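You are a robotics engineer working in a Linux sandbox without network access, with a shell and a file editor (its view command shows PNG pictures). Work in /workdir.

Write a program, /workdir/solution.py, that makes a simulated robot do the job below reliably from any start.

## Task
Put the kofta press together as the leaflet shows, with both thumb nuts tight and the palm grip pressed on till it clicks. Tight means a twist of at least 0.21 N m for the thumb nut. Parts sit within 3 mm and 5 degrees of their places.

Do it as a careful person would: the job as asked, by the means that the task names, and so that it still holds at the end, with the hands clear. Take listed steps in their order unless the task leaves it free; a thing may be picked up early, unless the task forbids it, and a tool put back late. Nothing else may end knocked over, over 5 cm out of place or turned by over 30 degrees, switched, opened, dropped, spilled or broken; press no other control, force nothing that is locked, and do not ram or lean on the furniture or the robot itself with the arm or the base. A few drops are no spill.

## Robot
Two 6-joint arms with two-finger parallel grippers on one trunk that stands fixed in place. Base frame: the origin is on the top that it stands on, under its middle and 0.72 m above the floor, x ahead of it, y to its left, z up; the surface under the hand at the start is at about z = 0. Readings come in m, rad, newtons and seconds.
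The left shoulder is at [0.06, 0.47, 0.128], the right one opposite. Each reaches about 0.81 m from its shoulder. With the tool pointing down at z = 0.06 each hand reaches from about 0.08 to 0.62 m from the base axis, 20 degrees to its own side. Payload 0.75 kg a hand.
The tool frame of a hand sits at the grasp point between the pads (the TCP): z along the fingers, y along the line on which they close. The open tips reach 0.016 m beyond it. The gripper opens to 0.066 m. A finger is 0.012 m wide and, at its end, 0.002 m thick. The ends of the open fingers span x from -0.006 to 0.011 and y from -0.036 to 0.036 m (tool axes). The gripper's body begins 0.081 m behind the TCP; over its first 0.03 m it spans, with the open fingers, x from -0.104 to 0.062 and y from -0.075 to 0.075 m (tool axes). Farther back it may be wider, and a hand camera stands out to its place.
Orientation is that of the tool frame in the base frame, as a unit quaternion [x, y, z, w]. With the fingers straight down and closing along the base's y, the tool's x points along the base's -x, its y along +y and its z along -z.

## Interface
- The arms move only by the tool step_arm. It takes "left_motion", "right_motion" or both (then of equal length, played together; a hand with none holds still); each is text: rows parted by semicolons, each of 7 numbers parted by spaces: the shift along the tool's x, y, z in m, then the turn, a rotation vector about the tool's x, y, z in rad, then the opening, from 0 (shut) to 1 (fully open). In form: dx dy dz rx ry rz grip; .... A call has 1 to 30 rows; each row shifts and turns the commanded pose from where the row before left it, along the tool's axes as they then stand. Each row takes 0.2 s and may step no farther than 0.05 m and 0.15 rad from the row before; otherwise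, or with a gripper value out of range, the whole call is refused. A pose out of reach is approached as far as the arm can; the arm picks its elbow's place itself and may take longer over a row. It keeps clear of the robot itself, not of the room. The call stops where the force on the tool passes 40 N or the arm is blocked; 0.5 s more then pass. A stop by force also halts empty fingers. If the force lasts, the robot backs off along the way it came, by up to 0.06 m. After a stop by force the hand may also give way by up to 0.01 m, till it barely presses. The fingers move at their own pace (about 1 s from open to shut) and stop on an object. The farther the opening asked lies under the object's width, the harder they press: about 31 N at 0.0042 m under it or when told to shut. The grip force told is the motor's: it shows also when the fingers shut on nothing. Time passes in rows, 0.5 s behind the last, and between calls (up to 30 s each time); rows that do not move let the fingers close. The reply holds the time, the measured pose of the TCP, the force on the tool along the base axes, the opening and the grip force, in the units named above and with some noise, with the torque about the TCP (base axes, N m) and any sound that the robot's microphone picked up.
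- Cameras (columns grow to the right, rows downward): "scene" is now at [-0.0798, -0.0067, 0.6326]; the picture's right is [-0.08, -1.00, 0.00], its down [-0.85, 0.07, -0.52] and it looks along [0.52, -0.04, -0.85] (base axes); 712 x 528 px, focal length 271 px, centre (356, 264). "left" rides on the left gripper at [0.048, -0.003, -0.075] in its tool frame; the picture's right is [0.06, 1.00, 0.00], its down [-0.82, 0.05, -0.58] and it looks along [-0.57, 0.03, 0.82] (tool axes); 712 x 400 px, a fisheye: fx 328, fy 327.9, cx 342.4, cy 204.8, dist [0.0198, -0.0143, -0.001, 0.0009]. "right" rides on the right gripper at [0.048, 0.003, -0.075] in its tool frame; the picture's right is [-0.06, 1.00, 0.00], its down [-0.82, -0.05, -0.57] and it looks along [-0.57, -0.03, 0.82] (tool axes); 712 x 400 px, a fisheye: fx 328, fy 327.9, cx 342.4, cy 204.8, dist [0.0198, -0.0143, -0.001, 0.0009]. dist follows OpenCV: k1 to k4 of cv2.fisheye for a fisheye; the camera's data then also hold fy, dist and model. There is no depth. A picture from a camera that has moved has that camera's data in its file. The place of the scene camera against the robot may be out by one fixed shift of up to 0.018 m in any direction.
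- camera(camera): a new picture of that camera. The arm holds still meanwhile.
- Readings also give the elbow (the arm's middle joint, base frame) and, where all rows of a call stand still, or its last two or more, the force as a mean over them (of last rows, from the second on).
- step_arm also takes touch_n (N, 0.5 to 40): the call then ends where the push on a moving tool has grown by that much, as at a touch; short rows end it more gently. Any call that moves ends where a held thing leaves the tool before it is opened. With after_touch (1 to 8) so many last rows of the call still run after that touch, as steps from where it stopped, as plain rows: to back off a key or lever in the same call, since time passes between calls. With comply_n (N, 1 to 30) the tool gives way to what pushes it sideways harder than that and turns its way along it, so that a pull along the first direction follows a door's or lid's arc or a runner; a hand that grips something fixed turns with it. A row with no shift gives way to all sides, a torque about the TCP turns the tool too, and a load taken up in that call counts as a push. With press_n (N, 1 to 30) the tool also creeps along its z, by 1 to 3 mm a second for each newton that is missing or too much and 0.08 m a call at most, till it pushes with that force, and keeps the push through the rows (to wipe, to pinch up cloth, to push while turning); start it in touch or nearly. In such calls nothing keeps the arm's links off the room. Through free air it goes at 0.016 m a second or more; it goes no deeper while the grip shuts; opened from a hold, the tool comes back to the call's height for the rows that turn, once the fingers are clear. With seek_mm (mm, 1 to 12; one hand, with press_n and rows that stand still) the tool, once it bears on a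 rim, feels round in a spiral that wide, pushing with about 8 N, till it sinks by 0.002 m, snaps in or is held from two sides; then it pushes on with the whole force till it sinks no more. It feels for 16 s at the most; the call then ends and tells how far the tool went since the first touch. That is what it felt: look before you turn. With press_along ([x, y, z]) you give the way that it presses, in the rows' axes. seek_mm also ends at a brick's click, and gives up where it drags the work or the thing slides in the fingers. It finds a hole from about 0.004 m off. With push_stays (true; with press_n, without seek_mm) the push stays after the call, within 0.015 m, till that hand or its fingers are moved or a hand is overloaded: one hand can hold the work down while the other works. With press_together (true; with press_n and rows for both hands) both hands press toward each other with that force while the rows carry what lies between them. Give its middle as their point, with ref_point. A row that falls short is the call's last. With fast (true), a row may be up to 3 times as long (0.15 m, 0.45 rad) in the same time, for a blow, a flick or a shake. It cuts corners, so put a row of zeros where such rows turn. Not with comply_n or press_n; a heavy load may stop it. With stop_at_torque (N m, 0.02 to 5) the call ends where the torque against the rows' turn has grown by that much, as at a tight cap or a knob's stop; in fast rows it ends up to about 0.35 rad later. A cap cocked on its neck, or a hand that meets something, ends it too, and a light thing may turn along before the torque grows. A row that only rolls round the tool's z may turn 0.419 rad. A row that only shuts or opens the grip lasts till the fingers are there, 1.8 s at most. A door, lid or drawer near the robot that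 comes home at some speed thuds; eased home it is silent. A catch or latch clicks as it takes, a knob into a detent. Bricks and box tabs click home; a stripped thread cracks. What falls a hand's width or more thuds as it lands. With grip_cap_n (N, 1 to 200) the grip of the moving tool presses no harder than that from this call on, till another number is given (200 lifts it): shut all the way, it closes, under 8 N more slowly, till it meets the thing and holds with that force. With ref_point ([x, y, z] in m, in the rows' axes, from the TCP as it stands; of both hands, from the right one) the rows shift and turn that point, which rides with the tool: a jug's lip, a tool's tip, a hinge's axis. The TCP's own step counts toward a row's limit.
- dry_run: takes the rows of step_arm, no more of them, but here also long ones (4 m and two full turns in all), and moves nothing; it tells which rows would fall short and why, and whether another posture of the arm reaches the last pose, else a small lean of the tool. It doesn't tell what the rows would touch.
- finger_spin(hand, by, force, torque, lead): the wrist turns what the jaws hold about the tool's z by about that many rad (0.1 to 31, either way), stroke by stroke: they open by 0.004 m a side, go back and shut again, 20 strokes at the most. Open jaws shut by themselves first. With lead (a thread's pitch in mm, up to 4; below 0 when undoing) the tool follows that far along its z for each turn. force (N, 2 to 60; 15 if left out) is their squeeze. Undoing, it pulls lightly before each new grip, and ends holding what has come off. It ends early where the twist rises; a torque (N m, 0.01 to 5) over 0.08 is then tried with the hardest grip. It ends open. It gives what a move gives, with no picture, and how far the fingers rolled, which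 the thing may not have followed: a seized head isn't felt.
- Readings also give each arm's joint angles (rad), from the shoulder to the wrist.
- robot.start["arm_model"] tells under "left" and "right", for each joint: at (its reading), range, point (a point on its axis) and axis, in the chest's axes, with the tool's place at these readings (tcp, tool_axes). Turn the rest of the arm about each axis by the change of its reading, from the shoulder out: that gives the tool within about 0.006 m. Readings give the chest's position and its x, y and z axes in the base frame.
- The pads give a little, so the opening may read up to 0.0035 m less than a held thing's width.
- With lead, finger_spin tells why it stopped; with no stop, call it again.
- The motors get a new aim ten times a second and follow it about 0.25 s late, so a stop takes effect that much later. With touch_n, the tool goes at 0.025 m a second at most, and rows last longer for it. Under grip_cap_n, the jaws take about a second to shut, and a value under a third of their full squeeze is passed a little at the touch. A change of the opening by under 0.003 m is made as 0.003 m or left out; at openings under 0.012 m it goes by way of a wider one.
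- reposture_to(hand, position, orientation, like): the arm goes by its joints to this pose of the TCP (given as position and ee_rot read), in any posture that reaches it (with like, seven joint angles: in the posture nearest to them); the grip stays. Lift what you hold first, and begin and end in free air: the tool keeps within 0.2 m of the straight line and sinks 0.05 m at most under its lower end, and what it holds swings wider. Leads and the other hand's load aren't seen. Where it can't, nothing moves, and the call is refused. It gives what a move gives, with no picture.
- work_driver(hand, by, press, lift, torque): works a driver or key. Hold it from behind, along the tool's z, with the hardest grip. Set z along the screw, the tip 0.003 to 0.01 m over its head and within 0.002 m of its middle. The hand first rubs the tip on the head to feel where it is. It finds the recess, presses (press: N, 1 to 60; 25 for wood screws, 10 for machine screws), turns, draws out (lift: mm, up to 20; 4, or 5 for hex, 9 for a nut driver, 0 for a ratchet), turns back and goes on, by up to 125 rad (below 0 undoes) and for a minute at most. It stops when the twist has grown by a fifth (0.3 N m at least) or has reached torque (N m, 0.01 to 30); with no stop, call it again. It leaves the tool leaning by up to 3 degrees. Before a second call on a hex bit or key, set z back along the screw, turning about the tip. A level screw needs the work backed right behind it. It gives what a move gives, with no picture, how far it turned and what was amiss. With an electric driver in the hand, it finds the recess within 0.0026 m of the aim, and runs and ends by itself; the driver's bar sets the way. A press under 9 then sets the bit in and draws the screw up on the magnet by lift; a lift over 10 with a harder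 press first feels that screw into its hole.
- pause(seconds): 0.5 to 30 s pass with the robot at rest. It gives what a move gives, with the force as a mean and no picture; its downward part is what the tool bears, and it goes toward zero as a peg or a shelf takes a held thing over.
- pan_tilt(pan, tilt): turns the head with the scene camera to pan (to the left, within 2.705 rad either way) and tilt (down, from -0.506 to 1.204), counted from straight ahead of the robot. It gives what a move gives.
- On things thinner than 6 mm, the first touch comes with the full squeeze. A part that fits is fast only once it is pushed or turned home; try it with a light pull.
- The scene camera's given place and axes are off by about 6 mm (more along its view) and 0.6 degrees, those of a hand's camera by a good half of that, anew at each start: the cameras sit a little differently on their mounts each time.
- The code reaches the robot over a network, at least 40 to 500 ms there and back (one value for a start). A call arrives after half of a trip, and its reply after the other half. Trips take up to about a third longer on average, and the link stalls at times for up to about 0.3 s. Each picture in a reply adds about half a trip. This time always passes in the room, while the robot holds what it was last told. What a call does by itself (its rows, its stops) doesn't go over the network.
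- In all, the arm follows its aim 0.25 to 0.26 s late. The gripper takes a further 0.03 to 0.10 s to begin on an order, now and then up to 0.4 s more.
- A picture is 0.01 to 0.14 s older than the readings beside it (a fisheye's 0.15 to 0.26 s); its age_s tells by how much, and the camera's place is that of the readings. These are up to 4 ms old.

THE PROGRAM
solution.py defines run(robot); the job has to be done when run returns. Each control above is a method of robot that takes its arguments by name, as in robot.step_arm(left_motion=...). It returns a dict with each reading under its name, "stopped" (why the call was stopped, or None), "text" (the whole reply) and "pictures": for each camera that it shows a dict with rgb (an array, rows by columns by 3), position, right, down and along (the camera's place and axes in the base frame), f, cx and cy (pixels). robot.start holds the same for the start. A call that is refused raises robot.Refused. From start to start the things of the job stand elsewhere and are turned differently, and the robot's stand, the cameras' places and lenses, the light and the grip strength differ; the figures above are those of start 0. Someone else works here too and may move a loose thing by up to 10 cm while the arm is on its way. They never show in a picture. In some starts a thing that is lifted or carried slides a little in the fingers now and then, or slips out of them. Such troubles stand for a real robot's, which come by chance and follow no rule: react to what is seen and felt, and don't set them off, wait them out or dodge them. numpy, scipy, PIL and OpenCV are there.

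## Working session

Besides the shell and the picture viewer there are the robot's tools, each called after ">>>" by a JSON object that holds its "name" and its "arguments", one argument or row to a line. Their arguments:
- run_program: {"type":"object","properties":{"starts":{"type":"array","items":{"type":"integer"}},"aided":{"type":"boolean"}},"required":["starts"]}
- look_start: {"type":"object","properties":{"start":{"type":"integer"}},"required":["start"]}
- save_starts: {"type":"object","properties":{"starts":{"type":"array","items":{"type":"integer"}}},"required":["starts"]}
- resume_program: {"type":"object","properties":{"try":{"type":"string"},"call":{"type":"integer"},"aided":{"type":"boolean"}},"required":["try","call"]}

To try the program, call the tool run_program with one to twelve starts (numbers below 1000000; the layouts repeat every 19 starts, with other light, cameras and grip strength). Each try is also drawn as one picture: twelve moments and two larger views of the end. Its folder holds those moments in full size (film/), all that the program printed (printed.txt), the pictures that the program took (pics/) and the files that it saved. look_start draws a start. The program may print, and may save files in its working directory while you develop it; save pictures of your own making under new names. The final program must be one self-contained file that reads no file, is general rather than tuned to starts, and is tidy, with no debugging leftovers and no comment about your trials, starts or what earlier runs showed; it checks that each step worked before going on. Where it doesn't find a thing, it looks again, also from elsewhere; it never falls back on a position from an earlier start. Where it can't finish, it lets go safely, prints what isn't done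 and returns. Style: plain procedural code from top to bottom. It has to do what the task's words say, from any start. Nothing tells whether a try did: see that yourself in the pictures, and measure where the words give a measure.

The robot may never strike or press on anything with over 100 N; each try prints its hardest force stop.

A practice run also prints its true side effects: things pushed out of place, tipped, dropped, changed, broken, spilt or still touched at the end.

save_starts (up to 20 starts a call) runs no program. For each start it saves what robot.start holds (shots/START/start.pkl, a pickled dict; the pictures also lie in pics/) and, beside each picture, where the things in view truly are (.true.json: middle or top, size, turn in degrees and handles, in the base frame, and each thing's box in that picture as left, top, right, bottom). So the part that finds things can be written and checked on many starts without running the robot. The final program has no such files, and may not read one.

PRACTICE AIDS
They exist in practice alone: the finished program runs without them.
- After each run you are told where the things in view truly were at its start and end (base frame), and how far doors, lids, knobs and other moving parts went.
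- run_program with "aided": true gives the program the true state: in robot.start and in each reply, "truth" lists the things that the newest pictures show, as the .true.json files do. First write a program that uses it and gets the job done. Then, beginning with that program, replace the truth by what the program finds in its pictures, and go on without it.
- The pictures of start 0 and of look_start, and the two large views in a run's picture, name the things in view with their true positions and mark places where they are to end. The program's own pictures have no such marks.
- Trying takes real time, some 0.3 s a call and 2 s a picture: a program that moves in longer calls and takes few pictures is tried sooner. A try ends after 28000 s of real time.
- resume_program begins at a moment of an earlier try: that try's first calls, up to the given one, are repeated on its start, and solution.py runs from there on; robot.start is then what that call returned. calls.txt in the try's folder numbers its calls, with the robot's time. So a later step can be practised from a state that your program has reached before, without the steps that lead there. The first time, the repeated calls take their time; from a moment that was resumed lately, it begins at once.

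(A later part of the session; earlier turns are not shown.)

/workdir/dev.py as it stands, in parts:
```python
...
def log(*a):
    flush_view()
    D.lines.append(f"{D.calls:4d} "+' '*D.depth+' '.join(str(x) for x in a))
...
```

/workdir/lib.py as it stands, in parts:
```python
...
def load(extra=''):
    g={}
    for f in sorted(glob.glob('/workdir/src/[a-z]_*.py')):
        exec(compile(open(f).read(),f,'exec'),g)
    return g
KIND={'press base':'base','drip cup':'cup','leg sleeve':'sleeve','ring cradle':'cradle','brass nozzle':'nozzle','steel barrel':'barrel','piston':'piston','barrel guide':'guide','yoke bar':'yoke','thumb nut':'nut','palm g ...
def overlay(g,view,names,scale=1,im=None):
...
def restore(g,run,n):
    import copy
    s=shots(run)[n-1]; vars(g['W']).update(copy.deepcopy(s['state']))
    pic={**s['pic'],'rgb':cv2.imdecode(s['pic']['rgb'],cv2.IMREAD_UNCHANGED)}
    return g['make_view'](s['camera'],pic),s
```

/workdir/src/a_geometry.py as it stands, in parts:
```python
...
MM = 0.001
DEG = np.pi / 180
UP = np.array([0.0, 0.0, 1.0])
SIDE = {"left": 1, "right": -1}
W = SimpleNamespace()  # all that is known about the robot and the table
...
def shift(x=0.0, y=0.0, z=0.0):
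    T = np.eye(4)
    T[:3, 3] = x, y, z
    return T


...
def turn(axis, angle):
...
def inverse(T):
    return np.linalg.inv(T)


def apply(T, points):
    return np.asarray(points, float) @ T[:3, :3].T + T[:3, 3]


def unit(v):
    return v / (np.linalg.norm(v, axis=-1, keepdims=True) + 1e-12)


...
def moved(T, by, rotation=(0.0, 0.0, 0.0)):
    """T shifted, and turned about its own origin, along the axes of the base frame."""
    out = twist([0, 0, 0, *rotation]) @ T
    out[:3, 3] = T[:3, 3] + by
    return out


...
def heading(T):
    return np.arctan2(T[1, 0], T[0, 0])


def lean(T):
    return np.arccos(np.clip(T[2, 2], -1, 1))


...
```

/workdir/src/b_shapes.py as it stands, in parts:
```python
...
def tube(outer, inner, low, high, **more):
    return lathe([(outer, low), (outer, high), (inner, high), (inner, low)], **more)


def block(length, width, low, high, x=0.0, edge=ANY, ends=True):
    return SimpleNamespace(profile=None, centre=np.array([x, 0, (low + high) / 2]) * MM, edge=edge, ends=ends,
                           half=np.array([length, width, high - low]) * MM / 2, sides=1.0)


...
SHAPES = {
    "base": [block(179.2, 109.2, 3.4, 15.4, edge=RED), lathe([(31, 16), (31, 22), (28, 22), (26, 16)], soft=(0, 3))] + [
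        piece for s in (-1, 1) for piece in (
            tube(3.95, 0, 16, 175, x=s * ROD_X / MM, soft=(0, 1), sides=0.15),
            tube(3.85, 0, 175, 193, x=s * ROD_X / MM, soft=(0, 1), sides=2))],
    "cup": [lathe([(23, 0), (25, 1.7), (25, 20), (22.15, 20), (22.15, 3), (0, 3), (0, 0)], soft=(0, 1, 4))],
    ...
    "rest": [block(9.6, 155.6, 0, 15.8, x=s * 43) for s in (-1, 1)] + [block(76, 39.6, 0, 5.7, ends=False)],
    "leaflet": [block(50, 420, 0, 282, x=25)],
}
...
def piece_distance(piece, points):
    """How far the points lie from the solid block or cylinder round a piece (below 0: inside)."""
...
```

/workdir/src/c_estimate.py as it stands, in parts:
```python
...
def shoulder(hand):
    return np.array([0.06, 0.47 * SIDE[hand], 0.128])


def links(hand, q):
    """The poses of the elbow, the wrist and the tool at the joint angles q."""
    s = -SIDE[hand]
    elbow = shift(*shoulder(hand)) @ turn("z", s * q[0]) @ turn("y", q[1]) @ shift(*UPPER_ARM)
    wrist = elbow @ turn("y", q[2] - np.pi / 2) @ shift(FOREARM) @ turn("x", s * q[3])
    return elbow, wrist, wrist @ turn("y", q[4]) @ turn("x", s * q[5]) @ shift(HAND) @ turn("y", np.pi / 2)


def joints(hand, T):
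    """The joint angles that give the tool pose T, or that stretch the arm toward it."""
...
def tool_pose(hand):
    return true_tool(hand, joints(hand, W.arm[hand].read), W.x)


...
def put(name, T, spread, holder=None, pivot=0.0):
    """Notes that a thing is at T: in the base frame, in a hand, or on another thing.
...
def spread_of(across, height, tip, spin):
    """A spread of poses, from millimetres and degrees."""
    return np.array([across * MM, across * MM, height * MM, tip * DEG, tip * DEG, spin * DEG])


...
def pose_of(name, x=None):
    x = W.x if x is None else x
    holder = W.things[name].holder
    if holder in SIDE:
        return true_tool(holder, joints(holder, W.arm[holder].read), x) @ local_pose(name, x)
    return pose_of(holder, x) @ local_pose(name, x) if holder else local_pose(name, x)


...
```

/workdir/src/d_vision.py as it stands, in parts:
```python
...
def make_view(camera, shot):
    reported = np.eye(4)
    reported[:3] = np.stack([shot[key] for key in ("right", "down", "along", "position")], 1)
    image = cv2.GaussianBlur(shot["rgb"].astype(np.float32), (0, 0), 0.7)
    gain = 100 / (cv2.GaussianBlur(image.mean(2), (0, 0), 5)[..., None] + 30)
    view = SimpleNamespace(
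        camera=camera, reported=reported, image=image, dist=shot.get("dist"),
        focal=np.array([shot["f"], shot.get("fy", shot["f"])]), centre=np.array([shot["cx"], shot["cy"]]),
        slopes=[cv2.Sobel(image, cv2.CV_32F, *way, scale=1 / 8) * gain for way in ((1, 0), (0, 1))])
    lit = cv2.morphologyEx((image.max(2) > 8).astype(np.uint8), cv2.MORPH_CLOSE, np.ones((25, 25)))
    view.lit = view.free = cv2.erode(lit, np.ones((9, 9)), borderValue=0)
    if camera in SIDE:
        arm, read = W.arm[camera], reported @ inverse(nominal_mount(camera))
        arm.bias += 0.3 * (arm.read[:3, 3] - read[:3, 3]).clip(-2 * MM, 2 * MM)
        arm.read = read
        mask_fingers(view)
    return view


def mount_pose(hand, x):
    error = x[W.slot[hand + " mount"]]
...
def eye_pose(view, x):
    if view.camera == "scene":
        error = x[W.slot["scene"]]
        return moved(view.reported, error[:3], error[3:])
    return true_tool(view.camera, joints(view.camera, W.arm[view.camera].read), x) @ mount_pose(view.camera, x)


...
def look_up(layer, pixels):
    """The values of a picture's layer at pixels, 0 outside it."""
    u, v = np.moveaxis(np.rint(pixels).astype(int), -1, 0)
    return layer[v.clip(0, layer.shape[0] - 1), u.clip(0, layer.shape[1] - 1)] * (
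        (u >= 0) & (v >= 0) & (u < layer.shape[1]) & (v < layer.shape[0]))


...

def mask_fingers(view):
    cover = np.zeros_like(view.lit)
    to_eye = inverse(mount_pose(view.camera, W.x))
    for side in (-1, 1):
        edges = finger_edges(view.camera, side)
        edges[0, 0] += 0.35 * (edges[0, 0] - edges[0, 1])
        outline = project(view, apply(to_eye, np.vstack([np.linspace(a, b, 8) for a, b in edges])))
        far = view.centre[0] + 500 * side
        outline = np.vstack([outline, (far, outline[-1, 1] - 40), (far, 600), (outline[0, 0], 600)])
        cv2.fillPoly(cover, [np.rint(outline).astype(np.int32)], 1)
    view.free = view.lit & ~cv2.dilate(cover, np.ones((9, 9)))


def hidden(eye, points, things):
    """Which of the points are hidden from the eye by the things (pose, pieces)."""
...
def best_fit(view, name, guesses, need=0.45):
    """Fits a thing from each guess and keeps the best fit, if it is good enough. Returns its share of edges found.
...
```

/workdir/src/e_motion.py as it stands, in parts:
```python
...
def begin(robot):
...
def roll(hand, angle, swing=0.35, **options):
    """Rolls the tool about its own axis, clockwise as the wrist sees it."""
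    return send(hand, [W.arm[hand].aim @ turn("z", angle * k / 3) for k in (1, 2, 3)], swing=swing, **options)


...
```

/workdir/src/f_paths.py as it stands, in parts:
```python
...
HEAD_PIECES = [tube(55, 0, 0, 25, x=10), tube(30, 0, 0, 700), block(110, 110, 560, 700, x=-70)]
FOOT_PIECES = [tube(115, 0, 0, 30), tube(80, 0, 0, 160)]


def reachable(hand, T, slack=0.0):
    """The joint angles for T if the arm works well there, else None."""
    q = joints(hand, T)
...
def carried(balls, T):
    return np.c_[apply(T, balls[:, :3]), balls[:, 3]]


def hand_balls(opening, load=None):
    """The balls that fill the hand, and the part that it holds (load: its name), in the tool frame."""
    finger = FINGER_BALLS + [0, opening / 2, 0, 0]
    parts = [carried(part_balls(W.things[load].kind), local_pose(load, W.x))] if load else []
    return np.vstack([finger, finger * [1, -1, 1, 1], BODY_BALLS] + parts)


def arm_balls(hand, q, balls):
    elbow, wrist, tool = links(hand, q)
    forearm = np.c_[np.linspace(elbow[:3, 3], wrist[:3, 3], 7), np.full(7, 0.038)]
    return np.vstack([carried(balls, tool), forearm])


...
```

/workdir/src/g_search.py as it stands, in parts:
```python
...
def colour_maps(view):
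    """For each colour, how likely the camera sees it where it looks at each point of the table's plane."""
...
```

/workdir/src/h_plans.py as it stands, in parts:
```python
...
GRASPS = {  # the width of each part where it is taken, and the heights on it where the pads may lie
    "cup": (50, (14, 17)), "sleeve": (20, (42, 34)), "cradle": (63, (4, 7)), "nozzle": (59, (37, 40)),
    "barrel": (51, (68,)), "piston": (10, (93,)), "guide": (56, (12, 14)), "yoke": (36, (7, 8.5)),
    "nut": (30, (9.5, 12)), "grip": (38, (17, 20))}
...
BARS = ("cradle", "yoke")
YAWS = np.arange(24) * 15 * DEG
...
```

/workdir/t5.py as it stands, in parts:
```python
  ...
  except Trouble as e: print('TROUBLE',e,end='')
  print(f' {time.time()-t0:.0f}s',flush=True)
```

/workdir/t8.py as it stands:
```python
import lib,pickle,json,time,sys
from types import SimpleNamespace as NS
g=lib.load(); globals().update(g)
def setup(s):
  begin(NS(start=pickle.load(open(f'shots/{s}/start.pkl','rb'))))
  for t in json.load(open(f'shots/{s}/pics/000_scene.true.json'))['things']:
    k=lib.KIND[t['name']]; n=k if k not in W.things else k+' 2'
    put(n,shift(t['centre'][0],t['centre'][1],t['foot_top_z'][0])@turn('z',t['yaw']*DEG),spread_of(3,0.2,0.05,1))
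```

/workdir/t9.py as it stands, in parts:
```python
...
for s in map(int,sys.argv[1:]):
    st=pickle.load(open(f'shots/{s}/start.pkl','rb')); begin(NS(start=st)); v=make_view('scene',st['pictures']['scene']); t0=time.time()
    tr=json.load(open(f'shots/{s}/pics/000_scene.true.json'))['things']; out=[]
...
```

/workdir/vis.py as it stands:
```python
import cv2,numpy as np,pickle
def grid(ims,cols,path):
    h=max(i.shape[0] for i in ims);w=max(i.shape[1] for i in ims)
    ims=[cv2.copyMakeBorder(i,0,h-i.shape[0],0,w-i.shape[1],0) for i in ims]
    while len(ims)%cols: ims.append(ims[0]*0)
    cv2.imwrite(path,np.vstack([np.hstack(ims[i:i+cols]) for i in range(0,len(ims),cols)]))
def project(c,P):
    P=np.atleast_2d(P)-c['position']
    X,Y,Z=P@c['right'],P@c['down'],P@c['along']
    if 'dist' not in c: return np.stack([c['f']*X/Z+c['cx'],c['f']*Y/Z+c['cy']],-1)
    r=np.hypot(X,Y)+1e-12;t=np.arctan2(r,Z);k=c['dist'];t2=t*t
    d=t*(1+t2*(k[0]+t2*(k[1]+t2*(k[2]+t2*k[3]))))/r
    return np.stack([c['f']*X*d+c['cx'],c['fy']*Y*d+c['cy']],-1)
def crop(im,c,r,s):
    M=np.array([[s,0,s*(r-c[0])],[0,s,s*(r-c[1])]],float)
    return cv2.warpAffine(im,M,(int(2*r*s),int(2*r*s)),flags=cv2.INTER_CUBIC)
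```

View /workdir/v/a.png

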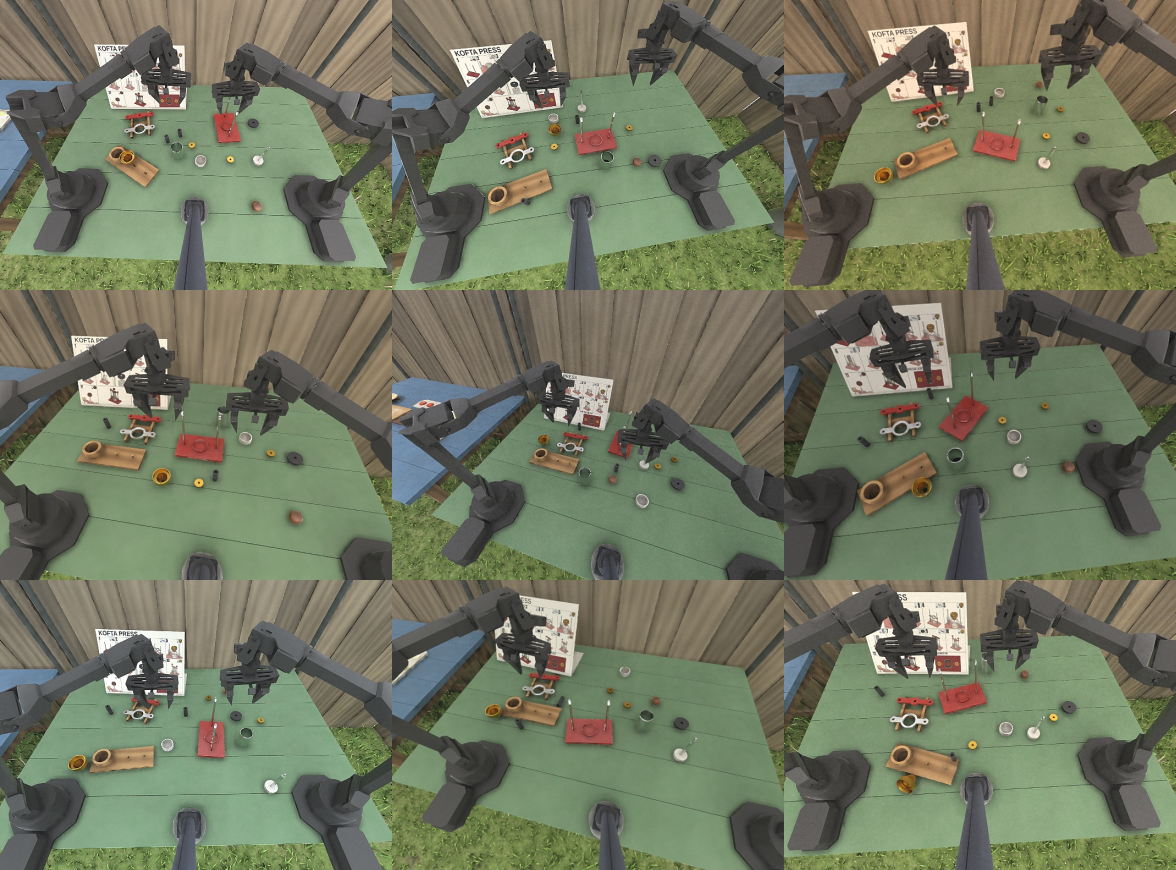

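```bash
cd /workdir; cat > t10.py <<'E'
exec(open('t8.py').read())
import vis
PAL=dict(table=(60,120,60),steel=(200,200,0),red=(0,0,255),wood=(80,170,230),white=(255,255,255),black=(255,0,160),brass=(0,255,255),brown=(40,70,140))
def classes(v):
    c=colour_maps(v); return sum(c[k][...,None]*np.array(PAL[k]) for k in c).astype(np.uint8)[::-1,::-1]
def ground(v):
    px=project(v,apply(inverse(eye_pose(v,W.x)),GROUND)).astype(np.float32)
    return cv2.remap(v.image,px,None,cv2.INTER_LINEAR).astype(np.uint8)[::-1,::-1,::-1]
if __name__=='__main__':
  ims=[]
  for s in map(int,sys.argv[1:]):
    st=pickle.load(open(f'shots/{s}/start.pkl','rb')); begin(NS(start=st)); v=make_view('scene',st['pictures']['scene'])
    ims+=[ground(v),classes(v)]
  vis.grid(ims,2,'v/a.png')
E
OMP_NUM_THREADS=1 python t10.py 2 8; python - <<'E'
import pickle,numpy as np
for s in range(19):
    st=pickle.load(open(f'/workdir/shots/{s}/start.pkl','rb')); print(np.round(st['left_position'],2),np.round(st['right_position'],2),end=';')
E
```

```text
[0.34 0.25 0.25] [ 0.35 -0.05  0.22];[0.34 0.1  0.25] [ 0.33 -0.12  0.22];[0.35 0.06 0.22] [ 0.38 -0.29  0.25];[0.34 0.07 0.22] [ 0.32 -0.27  0.28];[0.33 0.14 0.22] [ 0.33 -0.13  0.22];[0.32 0.16 0.27] [ 0.34 -0.08  0.22];[0.35 0.28 0.27] [ 0.29 -0.02  0.22];[0.32 0.14 0.22] [ 0.33 -0.12  0.25];[0.33 0.13 0.22] [ 0.32 -0.14  0.22];[0.34 0.1  0.22] [ 0.31 -0.17  0.27];[0.34 0.1  0.22] [ 0.37 -0.19  0.22];[0.34 0.09 0.22] [ 0.35 -0.23  0.25];[0.32 0.31 0.25] [ 0.38 -0.63  0.21];[0.33 0.12 0.22] [ 0.31 -0.17  0.27];[0.32 0.16 0.22] [ 0.33 -0.11  0.22];[0.3  0.18 0.25] [ 0.34 -0.08  0.22];[0.35 0.05 0.22] [ 0.3  -0.18  0.26];[0.34 0.11 0.22] [ 0.32 -0.14  0.22];[0.34 0.1  0.22] [ 0.33 -0.12  0.22];
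```

View /workdir/v/a.png

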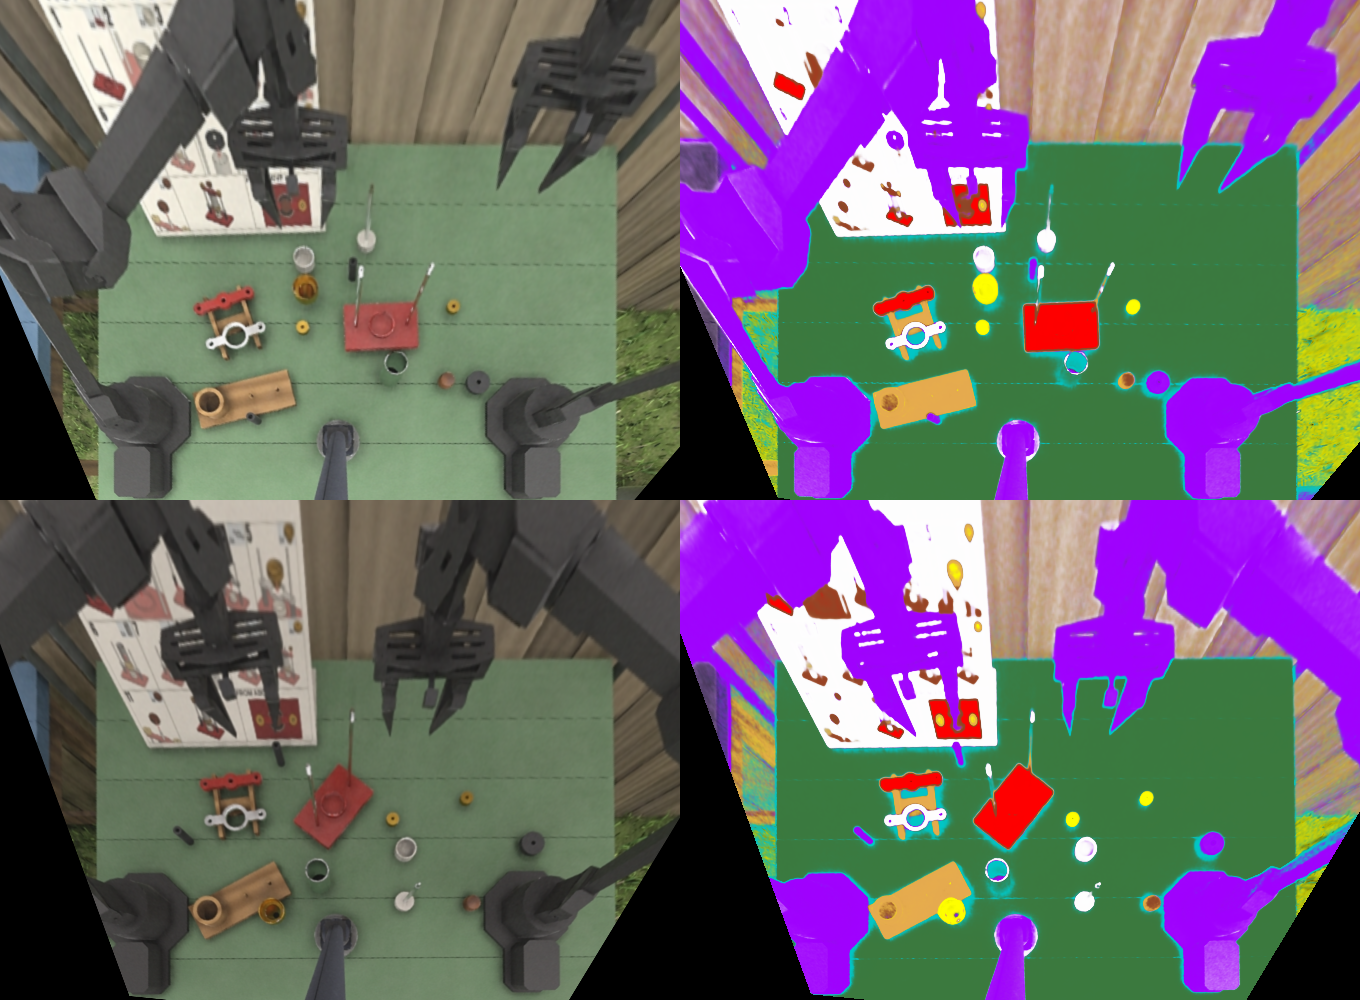

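```bash
cd /workdir; python - <<'E'
import re
p='src/b_shapes.py'; s=open(p).read()
s=s.replace('"leaflet": [block(50, 420, 0, 282, x=25)],','"leaflet": [block(2, 420, 0, 282)],')
open(p,'w').write(s)
p='src/d_vision.py'; s=open(p).read()
s=s.replace('''        arm.read = read
        mask_fingers(view)
    return view
''','''        arm.read = read
    mask_robot(view)
    if camera in SIDE:
        mask_fingers(view)
    return view
''')
s=s.replace("view.lit = view.free = cv2.erode(lit, np.ones((9, 9)), borderValue=0)","view.lit = view.free = cv2.erode(lit, np.ones((9, 9)), borderValue=0)")
s=s.replace('''def mask_fingers(view):
''','''def mask_robot(view):
    """Blanks out the head's pole, the arms' feet, and the arms that don't carry the camera."""
    balls = [POLE_BALLS] + [carried(FOOT_BALLS, shift(*shoulder(hand)[:2])) for hand in SIDE]
    for hand in SIDE.keys() - {view.camera}:
        q = joints(hand, tool_pose(hand))
        upper_arm = np.c_[np.linspace(shoulder(hand), links(hand, q)[0][:3, 3], 8), np.full(8, 0.045)]
        balls += [upper_arm, arm_balls(hand, q, hand_balls(W.arm[hand].opening)) + [0, 0, 0, 10 * MM]]
    balls = carried(np.vstack(balls), inverse(eye_pose(view, W.x)))
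    around = np.array([(np.cos(angle), np.sin(angle), 0) for angle in np.arange(12) * np.pi / 6])
    for *centre, radius in balls[balls[:, 2] > 0.1]:
        ray = unit(np.array(centre))
        cv2.fillConvexPoly(view.lit, np.rint(project(view, centre + radius * unit(np.cross(around, ray)))).astype(int), 0)


def mask_fingers(view):
''')
open(p,'w').write(s)
p='src/f_paths.py'; s=open(p).read()
s=s.replace('''FOOT_PIECES = [tube(115, 0, 0, 30), tube(80, 0, 0, 160)]
''','''FOOT_PIECES = [tube(115, 0, 0, 30), tube(80, 0, 0, 160)]
POLE_BALLS = np.array([(10, 0, 0, 56)] + [(0, 0, z, 28) for z in range(40, 500, 25)]) * MM
FOOT_BALLS = np.array([(90 * np.cos(k / 4), 90 * np.sin(k / 4), 5, 20) for k in range(25)]
                      + [(0, 0, 20, 80), (0, 0, 90, 65), (-130, 0, 20, 60)]) * MM
''')
open(p,'w').write(s)
E
cat > src/g_search.py <<'E'


# ---------------------------------------------------------------- finding things

CELL = 2.5 * MM
GROUND = np.stack([*np.mgrid[-0.15:1.1:CELL, -0.85:0.85:CELL], np.zeros((500, 680))], -1)
COLOURS = {  # the logarithms of red over green, blue over green and brightness, less the table's; and their spreads
    "table": ((-0.02, 0.0, 0.0), (0.06, 0.06, 0.17)), "steel": ((0.0, 0.03, -0.5), (0.07, 0.07, 0.22)),
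    "red": ((0.86, 0.16, -0.24), (0.14, 0.07, 0.3)), "wood": ((0.39, -0.09, -0.05), (0.06, 0.06, 0.35)),
    "white": ((0.17, 0.19, 0.36), (0.06, 0.06, 0.25)), "black": ((0.14, 0.21, -0.55), (0.06, 0.06, 0.25)),
    "brass": ((0.42, -0.52, -0.3), (0.13, 0.17, 0.45)), "brown": ((0.46, 0.08, -0.2), (0.1, 0.06, 0.3))}
LOOKS = {  # the colour of each thing, and the tilts at which it can come to rest; the largest things first
    "leaflet": ("white", (20,)), "base": ("red", (0,)), "board": ("wood", (0,)), "rest": ("wood", (0,)),
    "cradle": ("white", (0,)), "yoke": ("red", (0,)), "nozzle": ("brass", (0, 57, 180)),
    "guide": ("black", (0, 90, 180)), "piston": ("white", (0, 99.6)), "cup": ("white", (0, 90, 180)),
    "grip": ("brown", (0, 48, 180)), "nut": ("brass", (0, 90, 180)), "sleeve": ("black", (0, 90)),
    "barrel": ("steel", (0, 90))}
NAMES = [name for kind in LOOKS for name in ((kind, kind + " 2") if kind in ("nut", "sleeve") else (kind,))]
SHIFTED = np.array([4 * MM, 4 * MM, 0, 0, 0, 3 * DEG])
TIPPED = np.array([5 * MM, 5 * MM, 5 * MM, 6 * DEG, 6 * DEG, 4 * DEG])


def colour_maps(view):
    """For each colour, how likely the camera sees it where it looks at each point of the table's plane."""
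    if not hasattr(view, "colours"):
        view.eye = eye_pose(view, W.x)
        local = apply(inverse(view.eye), GROUND)
        pixels = project(view, local).astype(np.float32)
        seen = (look_up(view.free, pixels) > 0) & (local[..., 2] > 0.02)
        logs = np.log(cv2.remap(view.image, pixels, None, cv2.INTER_LINEAR) + 8)
        tone = logs @ np.array([[1, 0, 1 / 3], [-1, -1, 1 / 3], [0, 1, 1 / 3]], np.float32)
        middle = seen & (np.abs(GROUND[..., 0] - 0.3) < 0.35) & (np.abs(GROUND[..., 1]) < 0.6)
        green = middle & (tone[..., :2].max(-1) < -0.02)
        tone -= np.median(tone[green], 0) if green.any() else 0
        odds = {colour: (1 + (((tone - np.float32(mean)) / np.float32(spread)) ** 2).sum(-1) / 4) ** -4
                for colour, (mean, spread) in COLOURS.items()}
        total = sum(odds.values()) + 0.001
        view.colours = {colour: odd / total * seen for colour, odd in odds.items()}
        view.colours["steel"] = np.maximum(view.colours["steel"], 0.7 * (seen - view.colours["table"]))
    return view.colours


def table_top(view):
    """The cells of the ground that belong to the table, or that something on it may hide."""
    bare = cv2.erode((colour_maps(view)["table"] > 0.7).astype(np.uint8), np.ones((9, 9)))
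    corners = cv2.boxPoints(cv2.minAreaRect(cv2.findNonZero(bare)))
    return cv2.dilate(cv2.fillConvexPoly(bare, corners.astype(int), 1), np.ones((7, 7)))


def shadow(view, kind, T):
    """The patch of the ground that a thing hides, without its thin rods: the first cell, and a mask."""
    eye, pieces = view.eye[:3, 3], [piece for piece in SHAPES[kind] if piece.half[:2].max() > 6 * MM]
    signs = np.array(list(itertools.product((-1, 1), repeat=3)))
    corners = apply(T, np.vstack([piece.centre + signs * piece.half for piece in pieces]))
    cast = eye + (corners - eye) * eye[2] / (eye[2] - corners[:, 2:]).clip(0.03)
    cells = ((cast - GROUND[0, 0])[:, :2] / CELL).astype(int)
    low = (cells.min(0) - 4).clip(0, np.array(GROUND.shape[:2]) - 2)
    high = np.maximum(cells.max(0) + 5, low + 2)
    patch = GROUND[low[0]:high[0], low[1]:high[1]]
    mask = hidden(eye, patch.reshape(-1, 3) - UP * 2 * MM, [(T, pieces)])
    return low, mask.reshape(patch.shape[:2]).astype(np.uint8)


def resting(kind, tilt, yaw):
    """The pose of a thing that rests at a tilt, its middle over the origin."""
    T = turn("z", yaw) @ turn("y", tilt * DEG)
    if SHAPES[kind][0].profile is None:
        return moved(T, -apply(T, middle_of(kind)) * [1, 1, 0])
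    r, z = np.vstack([piece.profile for piece in SHAPES[kind] if piece.profile is not None]).T
    lowest = (z * T[2, 2] - r * np.sin(tilt * DEG)).min() if tilt else 0.0
    return moved(T, -apply(T, middle_of(kind)) * [1, 1, 0] - UP * lowest)


def middle_of(kind):
    return SHAPES[kind][0].centre


def centre_of(name):
    return apply(pose_of(name), middle_of(W.things[name].kind))


def floors_under(kind, point):
    """The heights of the surfaces that a thing near point may rest on."""
    floors, reach = {0.0}, (0.05 if kind in BARS else 0.02) if kind in GRASPS else -1
    for name, height in (("board", 12 * MM), ("base", 16 * MM), ("rest", 16 * MM)):
        if name in W.things and any(piece_distance(piece, apply(inverse(pose_of(name)), point * [1, 1, 0] + UP * 0.01))
                                    < reach for piece in SHAPES[name]):
            floors = {height} if kind in BARS and name == "rest" else floors | {height}
    return floors


def lay_on(view, paint, kind, T, reach):
    """Shifts a thing by up to reach cells, to where it covers the most of the paint and least paint lies round it."""
    low, mask = shadow(view, kind, T)
    rim = cv2.dilate(mask, np.ones((7, 7))) - cv2.dilate(mask, np.ones((3, 3)))
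    template = (mask / (mask.sum() + 10) - 0.6 * rim / (rim.sum() + 10)).astype(np.float32)
    window = cv2.getRectSubPix(paint, tuple(np.add(mask.shape, 2 * reach)[::-1].tolist()),
                               tuple((low + (np.array(mask.shape) - 1) / 2)[::-1].tolist()))
    _, score, _, spot = cv2.minMaxLoc(cv2.matchTemplate(window, template, cv2.TM_CCORR))
    way = (np.array(spot[::-1]) - reach) * CELL * (1 - apply(T, middle_of(kind))[2] / view.eye[2, 3])
    return score, moved(T, [*way, 0])


def paint_for(view, name):
    """Where the colour of a thing shows on the table and is not accounted for by another."""
    kind = name.split()[0]
    colour = LOOKS[kind][0]
    paint = (colour_maps(view)[colour] * (W.table if kind != "leaflet" else 1)).astype(np.float32)
    for other, thing in W.things.items():
        alike = LOOKS[thing.kind][0] == colour or thing.kind == "leaflet" or kind in ("barrel", "grip") and thing.kind in GRASPS
        if other != name and (alike or kind == "barrel"):
            low, mask = shadow(view, thing.kind, pose_of(other))
            paint[low[0]:low[0] + mask.shape[0], low[1]:low[1] + mask.shape[1]] *= 1 - cv2.dilate(mask, np.ones((5, 5)))
    return paint


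def guesses_for(view, name, within):
    """Poses in which a thing would explain a patch of its colour, each with how well it does, the best first."""
    kind, paint = name.split()[0], paint_for(view, name)
    size, tilts = int(SHAPES[kind][0].half.max() / CELL), LOOKS[kind][1]
    blurred, eye, guesses = cv2.blur(paint, (size + 2,) * 2), view.eye[:3, 3], []
    blurred = (blurred - 0.7 * cv2.blur(paint, (5 * size,) * 2)) * within
    for _ in range(2 if size > 30 else 5):
        _, height, _, cell = cv2.minMaxLoc(blurred)
        if height < 0.08:
            break
        cv2.circle(blurred, cell, 2 * size + 4, 0, -1)
        spot = GROUND[cell[::-1]]
        for tilt in tilts:
            is_round = tilt % 180 == 0 and kind in GRASPS and kind not in BARS
            for floor in floors_under(kind, spot):
                poses = [resting(kind, tilt, yaw) for yaw in ([0.0] if is_round else YAWS)]
                if kind == "leaflet":
                    poses = [T for T in poses if T[0, 2] > 0.1]
                over = spot + (eye - spot) * (floor + apply(poses[0], middle_of(kind))[2]) / eye[2]
                score, T = max((lay_on(view, paint, kind, moved(T, [*over[:2], floor]), size + 6) for T in poses),
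                               key=lambda laid: laid[0])
                score, T = max((lay_on(view, paint, kind, moved(T, 0, UP * more * DEG), 4)
                                for more in ([0] if is_round else (-5, 0, 5))), key=lambda laid: laid[0])
                if floor in floors_under(kind, apply(T, middle_of(kind))):
                    guesses.append((score - 0.15 * (tilt != tilts[0]), T))
    return sorted(guesses, key=lambda guess: -guess[0])


def find(view, name, within=True):
    """Looks for a thing in a picture, in all the ways that it can rest. Returns the share of its edges found."""
    guesses = guesses_for(view, name, within)[:10]
    across = 10 if name in ("barrel", "leaflet") else 4
    return best_fit(view, name, [(guesses[0][0] - score, (T, spread_of(across, 0.3, 0.1, 3)))
                                 for score, T in guesses if score > 0.2], 0.3 if name in ("rest", "leaflet") else 0.5)
E
sed -i "s/v=make_view('scene',st\['pictures'\]\['scene'\]); t0/v=make_view('scene',st['pictures']['scene']); W.table=table_top(v); t0/" t9.py
export OMP_NUM_THREADS=1; (python t9.py 0 1 2 3 4 5 6 7 8 9 > a.txt 2>&1 &  python t9.py 10 11 12 13 14 15 16 17 18 > b.txt 2>&1; wait); cat a.txt b.txt
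```

```text
0 13s leaflet:MISS(0.53) base:0.34/0.87 rest:0.37/0.48 nut 2:MISS(0.10) sleeve:BAD0.63/0.93[  1.   3. -13.]t0y0
1 14s leaflet:MISS(0.31) rest:0.40/0.46 cup:BAD0.66/0.52[338. 262.  -0.]t180y0 nut 2:MISS(0.15) sleeve:MISS(0.66) sleeve 2:MISS(0.66) barrel:MISS(0.43)
2 11s leaflet:BAD0.56/0.32[280. 254.  -9.]t20y0 base:MISS(0.58) board:MISS(0.87) rest:MISS(0.54) cradle:MISS(0.57) yoke:MISS(0.91) nozzle:MISS(0.27) guide:MISS(0.84) piston:MISS(0.88) cup:BAD0.72/0.61[-169.  112.   -1.]t0y0 grip:MISS(0.62) nut:MISS(0.91) nut 2:MISS(0.91) sleeve:MISS(0.70) sleeve 2:MISS(0.70) barrel:MISS(0.48)
3 12s leaflet:MISS(0.39) board:MISS(0.55) cradle:MISS(0.56) yoke:0.42/0.71 guide:BAD0.80/0.93[-9.  8. -1.]t0y0 grip:BAD0.34/0.65[-397.  648.   -1.]t0y0
4 10s leaflet:MISS(0.43) rest:0.34/0.47 cradle:MISS(0.65) yoke:MISS(0.07) nozzle:0.41/0.89 cup:BAD0.83/0.85[-15.  -1.  15.]t90y0 grip:BAD0.31/0.66[ 80. 620.  -1.]t0y0 nut:MISS(0.14) nut 2:MISS(0.14) sleeve 2:BAD0.84/0.55[431.  64. -12.]t0y0
5 13s leaflet:FALSE rest:0.28/0.35 yoke:MISS(0.24) nozzle:BAD0.95/0.69[  6. -10.  -1.]t0y0 guide:BAD0.88/0.86[ 10. -12.  -1.]t0y0 piston:BAD0.75/0.82[-85. 136. -53.]t100y0 cup:BAD0.70/0.56[232. 634.  -1.]t180y0 grip:BAD0.67/0.75[  6. -18.  -1.]t0y0 nut:BAD0.92/0.90[  6. -14.  -1.]t0y0 nut 2:BAD0.52/0.57[  7. -11.   8.]t90y0 sleeve 2:MISS(0.33) barrel:0.43/0.70
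6 12s leaflet:BAD0.50/0.31[133. -16.  -9.]t20y0 base:MISS(0.31) board:MISS(0.88) rest:MISS(0.56) cradle:MISS(0.56) yoke:BAD0.69/0.67[ 19. -49. -17.]t0y-1 nozzle:MISS(0.92) guide:MISS(0.85) piston:MISS(0.81) cup:MISS(0.76) grip:MISS(0.74) nut:BAD0.90/0.76[ 13. -23.  -1.]t0y0 nut 2:MISS(0.90) sleeve:MISS(0.64) sleeve 2:MISS(0.64) barrel:BAD0.55/0.68[184. 240. -15.]t90y0
7 13s leaflet:MISS(0.47) base:MISS(0.15) board:BAD0.81/0.70[ 13. -39.  -1.]t0y1 rest:BAD0.45/0.34[  3. -33.  -1.]t0y4 cradle:BAD0.74/0.84[ 20. -38.  -0.]t0y2 yoke:BAD0.65/0.73[ 14. -39.  -0.]t0y-3 nozzle:BAD0.92/0.85[ 17. -37.  -1.]t0y0 guide:BAD0.84/0.87[ 12. -32.  -1.]t0y0 piston:BAD0.73/0.53[290. -14.  -1.]t0y0 cup:MISS(0.66) grip:BAD0.62/0.80[ 12. -35.  -1.]t0y0 nut:BAD0.87/0.92[ 12. -32.  -1.]t0y0 nut 2:BAD0.85/0.93[ 12. -34.  -0.]t0y0 sleeve:BAD0.65/0.92[ 15. -34.  -1.]t0y0 sleeve 2:BAD0.62/0.83[ 23. -30. -13.]t0y0 barrel:BAD0.52/0.65[ 10. -27.  -1.]t0y0
8 17s leaflet:BAD0.60/0.47[ 402. -114.   -9.]t20y0 base:MISS(0.20) board:MISS(0.83) rest:MISS(0.55) cradle:MISS(0.56) yoke:MISS(0.70) nozzle:MISS(0.90) guide:MISS(0.84) piston:BAD0.93/0.51[419. 217.  -1.]t0y0 cup:MISS(0.89) grip:MISS(0.72) nut:MISS(0.91) nut 2:MISS(0.91) sleeve:MISS(0.71) sleeve 2:MISS(0.71) barrel:MISS(0.46)
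9 13s leaflet:BAD0.40/0.41[239. -83.  -9.]t20y0 base:MISS(0.48) board:MISS(0.87) rest:BAD0.54/0.36[-255.   76.   -1.]t0y-73 cradle:BAD0.79/0.62[205. 125. -16.]t0y-12 yoke:MISS(0.77) nozzle:BAD0.93/0.69[17.  9. -1.]t57y0 guide:MISS(0.83) cup:BAD0.66/0.56[168. 173.  14.]t90y0 grip:MISS(0.32) nut:MISS(0.90) nut 2:MISS(0.90) sleeve:MISS(0.79) sleeve 2:MISS(0.79) barrel:MISS(0.58)
10 11s leaflet:MISS(0.49) rest:MISS(0.12) cradle:MISS(0.54) yoke:BAD0.57/0.78[ 18.  11. -17.]t0y2 nozzle:MISS(0.32) piston:BAD0.71/0.59[ 50. 265. -53.]t100y0 grip:BAD0.38/0.69[266. -51.  -1.]t0y0 sleeve 2:BAD0.69/0.81[ 17.   0. -16.]t90y0 barrel:BAD0.46/0.64[ 86. 499. -15.]t90y0
11 14s leaflet:BAD0.28/0.57[433. 592.  -9.]t20y0 base:MISS(0.21) board:MISS(0.83) rest:MISS(0.53) cradle:MISS(0.85) yoke:MISS(0.92) nozzle:MISS(0.93) guide:BAD0.87/0.87[20. 20. -1.]t0y0 piston:MISS(0.92) cup:BAD0.89/0.63[ 38. 407.  15.]t90y0 grip:BAD0.55/0.52[330. 593.  -1.]t0y0 nut:MISS(0.89) nut 2:MISS(0.89) sleeve:MISS(0.81) sleeve 2:MISS(0.81) barrel:MISS(0.49)
12 14s leaflet:MISS(0.54) rest:0.37/0.40 cradle:MISS(0.57) barrel:MISS(0.44)
13 10s leaflet:MISS(0.53) rest:MISS(0.20) cradle:MISS(0.54) yoke:MISS(0.42) nozzle:MISS(0.22) nut 2:0.36/0.71 sleeve 2:BAD0.59/0.63[377. -72.  15.]t0y0
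14 15s leaflet:BAD0.64/0.36[348. -78.  -9.]t20y0 base:MISS(0.28) board:BAD0.87/0.87[-12.  12.  -0.]t0y-1 rest:BAD0.49/0.48[-12.  12.  -0.]t0y-2 cradle:MISS(0.49) yoke:BAD0.73/0.68[-12.  17.  -1.]t0y-2 nozzle:BAD0.84/0.74[-17.  14.  -0.]t57y0 guide:BAD0.84/0.92[-16.  10.  -1.]t0y0 piston:BAD0.92/0.84[-17.  13.  -0.]t0y0 cup:BAD0.91/0.94[-16.  14.  -0.]t0y0 grip:BAD0.63/0.91[-16.  12.  -1.]t0y0 nut:BAD0.92/0.94[-18.  12.  -1.]t0y0 nut 2:MISS(0.14) sleeve:BAD0.68/0.95[-12.  16.  -0.]t0y0 sleeve 2:BAD0.67/0.60[-159.  -33.  -12.]t0y0 barrel:BAD0.48/0.56[-311.  320.   -0.]t0y0
15 12s leaflet:MISS(0.54) base:MISS(0.21) board:BAD0.88/0.75[-28.   8.  -1.]t0y0 rest:BAD0.47/0.53[-28.   8.  -1.]t0y2 cradle:MISS(0.59) yoke:BAD0.68/0.72[-29.   1.  -0.]t0y2 nozzle:BAD0.93/0.84[-27.   6.  -1.]t0y0 guide:BAD0.83/0.87[-32.   6.  -1.]t0y0 piston:BAD0.90/0.86[-32.   9.  -0.]t0y0 cup:BAD0.81/0.92[-31.   8.  -0.]t0y0 grip:BAD0.70/0.83[-30.   9.  -1.]t0y0 nut:BAD0.92/0.99[-29.   8.  -0.]t0y0 nut 2:BAD0.90/0.91[-32.   9.  -1.]t0y0 sleeve:BAD0.73/0.84[-28.   8.  -1.]t0y0 sleeve 2:BAD0.64/0.78[482. 407.  -0.]t0y0 barrel:BAD0.45/0.62[140. 213.  -1.]t0y0
16 18s leaflet:MISS(0.55) cradle:MISS(0.57) piston:BAD0.82/0.57[  78. -114.  -53.]t100y0 cup:BAD0.64/0.52[278. 369.  -0.]t0y0 sleeve:MISS(0.67) sleeve 2:MISS(0.67) barrel:BAD0.50/0.57[-212.  134.   -0.]t0y0
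17 13s leaflet:MISS(0.46) base:0.22/0.74 rest:0.38/0.52 cradle:MISS(0.54) grip:BAD0.64/0.74[-11.   6.  -1.]t0y0 sleeve:0.45/0.93 sleeve 2:MISS(0.35) barrel:BAD0.48/0.58[114. 236.  -1.]t0y0
18 18s leaflet:MISS(0.36) yoke:MISS(0.79) nozzle:MISS(0.28) piston:BAD0.77/0.61[146. -99. -53.]t100y0 cup:MISS(0.58) barrel:BAD0.42/0.53[ 76. 109. -15.]t90y0
```

```bash
cd /workdir; python - <<'E'
p='src/g_search.py'; s=open(p).read()
s=s.replace('''    "leaflet": ("white", (20,)), "base"''','''    "base"''')
s=s.replace('''                if kind == "leaflet":
                    poses = [T for T in poses if T[0, 2] > 0.1]
''','')
a=s.index('def paint_for'); b=s.index('def guesses_for')
s=s[:a]+'''def paint_for(view, name):
    """Where the colour of a thing shows on the table and is not accounted for by another."""
    kind = name.split()[0]
    paint = (colour_maps(view)[LOOKS[kind][0]] * W.table).astype(np.float32)
    for other, thing in W.things.items():
        if other != name and (other == "leaflet" or LOOKS[thing.kind][0] in (LOOKS[kind][0], *MISTAKEN_FOR.get(kind, ()))):
            low, mask = shadow(view, thing.kind, pose_of(other))
            paint[low[0]:low[0] + mask.shape[0], low[1]:low[1] + mask.shape[1]] *= 1 - cv2.dilate(mask, np.ones((5, 5)))
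    return paint


'''+s[b:]
s=s.replace('''NAMES = [''','''MISTAKEN_FOR = {"barrel": tuple(COLOURS), "grip": ("red", "brass")}
NAMES = [''')
a=s.index('def find(')
s=s[:a]+'''def find(view, name, within=True):
    """Looks for a thing in a picture, in all the ways that it can rest. Returns the share of its edges found."""
    guesses = guesses_for(view, name, within)[:10]
    spread = spread_of(10 if name == "barrel" else 4, 0.3, 0.1, 3)
    return best_fit(view, name, [(guesses[0][0] - score, (T, spread)) for score, T in guesses if score > 0.2],
                    0.3 if name == "rest" else 0.5)


def find_leaflet(view):
    """Notes the leaflet, which is only in the way, by the near edge of the largest white patch."""
    white = cv2.morphologyEx((colour_maps(view)["white"] > 0.5).astype(np.uint8), cv2.MORPH_CLOSE, np.ones((19, 19)))
    white = cv2.morphologyEx(white, cv2.MORPH_OPEN, np.ones((29, 29)))
    for outline in sorted(cv2.findContours(white, cv2.RETR_EXTERNAL, cv2.CHAIN_APPROX_NONE)[0], key=len)[-1:]:
        columns, rows = cv2.approxPolyDP(cv2.convexHull(outline), 4, True)[:, 0].T
        corners = GROUND[rows, columns]
        a, b = min(zip(corners, np.roll(corners, 1, 0)), key=lambda ends: (ends[0] + ends[1])[0] - abs(ends[0] - ends[1])[1])
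        yaw = np.arctan((b - a)[0] / (a - b)[1])
        put("leaflet", shift(*(a + b) / 2) @ turn("z", yaw) @ turn("y", 20 * DEG), spread_of(15, 0, 0, 3))
'''
open(p,'w').write(s)
E
cat > t9.py <<'E'
exec(open('t8.py').read())
import vis
HALF=dict(base=96.5,cup=10,sleeve=25,cradle=4,nozzle=22,barrel=40,piston=66,guide=8.5,yoke=4,nut=7,grip=13.5,rest=8,board=22,leaflet=132)
for s in sys.argv[1:]:
    if s.isdigit():
        st=pickle.load(open(f'shots/{s}/start.pkl','rb')); begin(NS(start=st)); v=make_view('scene',st['pictures']['scene'])
        tr=json.load(open(f'shots/{s}/pics/000_scene.true.json'))['things']
    else:
        v,sh=lib.restore(g,s,1); tr=sh['truth']; W.things.clear()
    W.table=table_top(v); t0=time.time(); out=[]; e0=np.zeros(3)
    find_leaflet(v)
    t=[t for t in tr if t['name']=='leaflet']
    if 'leaflet' not in W.things: out.append('leaflet:MISS')
    elif t:
        T=pose_of('leaflet'); out.append(f"L{np.rint((T[:3,3]+0.096*np.r_[np.cos(heading(T)),np.sin(heading(T)),0]-t[0]['centre'])[:2]/MM)}y{heading(T)/DEG-t[0]['yaw']-90:.0f}")
    for n in NAMES:
        gs=guesses_for(v,n,True); sh=find(v,n); k=n.split()[0]; ts=[t for t in tr if lib.KIND[t['name']]==k]
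        hid='h' if len(ts)<(2 if k in('nut','sleeve') else 1) or any(v.free[max(0,t['box'][1]):t['box'][3],max(0,t['box'][0]):t['box'][2]].mean()<0.8 for t in ts) else ''
        if not sh: out.append(f'{n}:h' if hid else f'{n}:MISS({gs[0][0] if gs else 0:.2f})'); continue
        T=pose_of(n); c=apply(T,[0,0,HALF[k]*MM])
        if not ts: out.append(n+':FALSE'); continue
        t=min(ts,key=lambda t:np.linalg.norm(c-t['centre'])); e=(c-t['centre'])/MM
        if k in('base','board'): e0=e
        dy=(heading(T)/DEG-t['yaw']+90)%180-90 if k in('base','board','rest','cradle','yoke') else 0
        bad=np.linalg.norm(e-e0)>20 or abs(e[2])>6 or abs(lean(T)/DEG-t['tilt'])>10 or abs(dy)>5
        if bad: out.append(f"{n}:{hid}BAD{gs[0][0]:.2f}/{sh:.2f}{np.rint(e-e0).astype(int)}t{lean(T)/DEG:.0f}".replace('  ',' '))
    print(s,f'{time.time()-t0:.0f}s',' '.join(out),flush=True)
    cv2.imwrite(f'v/s{s}.png',lib.overlay(g,v,list(W.things)))
E
export OMP_NUM_THREADS=1; (python t9.py 012_start0 013_start4 013_start15 013_start16 0 1 2 3 4 5 6 7 > a.txt 2>&1 &  python t9.py 8 9 10 11 12 13 14 15 16 17 18 > b.txt 2>&1; wait); cat a.txt b.txt
```

```text
Traceback (most recent call last):
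  File "/workdir/t9.py", line 18, in <module>
    hid='h' if len(ts)<(2 if k in('nut','sleeve') else 1) or any(v.free[max(0,t['box'][1]):t['box'][3],max(0,t['box'][0]):t['box'][2]].mean()<0.8 for t in ts) else ''
                                                             ~~~^^^^^^^^^^^^^^^^^^^^^^^^^^^^^^^^^^^^^^^^^^^^^^^^^^^^^^^^^^^^^^^^^^^^^^^^^^^^^^^^^^^^^^^^^^^^^^
  File "/workdir/t9.py", line 18, in <genexpr>
    hid='h' if len(ts)<(2 if k in('nut','sleeve') else 1) or any(v.free[max(0,t['box'][1]):t['box'][3],max(0,t['box'][0]):t['box'][2]].mean()<0.8 for t in ts) else ''
                                                                              ~^^^^^^^
KeyError: 'box'
8 13s L[  5. 141.]y-3 base:h cradle:MISS(0.56) yoke:MISS(0.68) barrel:h
9 10s L[ 215. -144.]y4 yoke:h grip:BAD0.32/0.67[-384 542  12]t0 sleeve 2:BAD0.79/0.62[183 -45 -15]t90 barrel:BAD0.58/0.67[408 30 -15]t90
10 10s L[ 231. -132.]y-4 rest:h cradle:h yoke:hBAD0.57/0.78[ 18  4 -16]t0 nozzle:h piston:hBAD0.71/0.59[ 50 258 -52]t100 grip:hBAD0.38/0.69[266 -58  0]t0 sleeve 2:BAD0.69/0.81[ 18 -7 -15]t90 barrel:BAD0.46/0.64[ 86 492 -14]t90
11 9s L[ 35. 120.]y-1 base:h sleeve:hBAD0.81/0.56[-222 -541  0]t0 sleeve 2:h
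12 12s L[  98. -185.]y4 cradle:MISS(0.48) grip:BAD0.64/0.58[135 520  0]t0 barrel:hBAD0.43/0.54[ 79 -27 -15]t90
13 8s L[ 140. -165.]y-1 rest:h cradle:BAD0.77/0.91[ 15  7 -16]t0 yoke:h nozzle:h sleeve 2:hBAD0.59/0.74[-225 -196  16]t0
14 13s L[ 112. -148.]y2 base:h cradle:MISS(0.44) nut 2:h sleeve 2:hBAD0.67/0.53[-191 -37 -27]t90 barrel:h
15 13s L[ 111. -162.]y-6 base:h cradle:MISS(0.54) sleeve 2:hBAD0.64/0.78[510 400  0]t0 barrel:hBAD0.45/0.62[169 205  0]t0
16 21s L[317. 377.]y-1 cradle:MISS(0.57) piston:hBAD0.82/0.57[ 75 -114 -52]t100 cup:BAD0.64/0.53[275 368  0]t0 sleeve:h sleeve 2:h barrel:hBAD0.50/0.57[-215 134  0]t0
17 12s L[ 230. -151.]y-6 cradle:MISS(0.53) sleeve 2:h barrel:hBAD0.48/0.58[116 238  0]t0
18 14s L[ -6. 120.]y3 yoke:MISS(0.79) nozzle:h piston:hBAD0.77/0.61[147 -92 -52]t100 cup:MISS(0.24) sleeve 2:hBAD0.53/0.68[-218 -235  0]t0 barrel:hBAD0.43/0.57[123 153  0]t0
```

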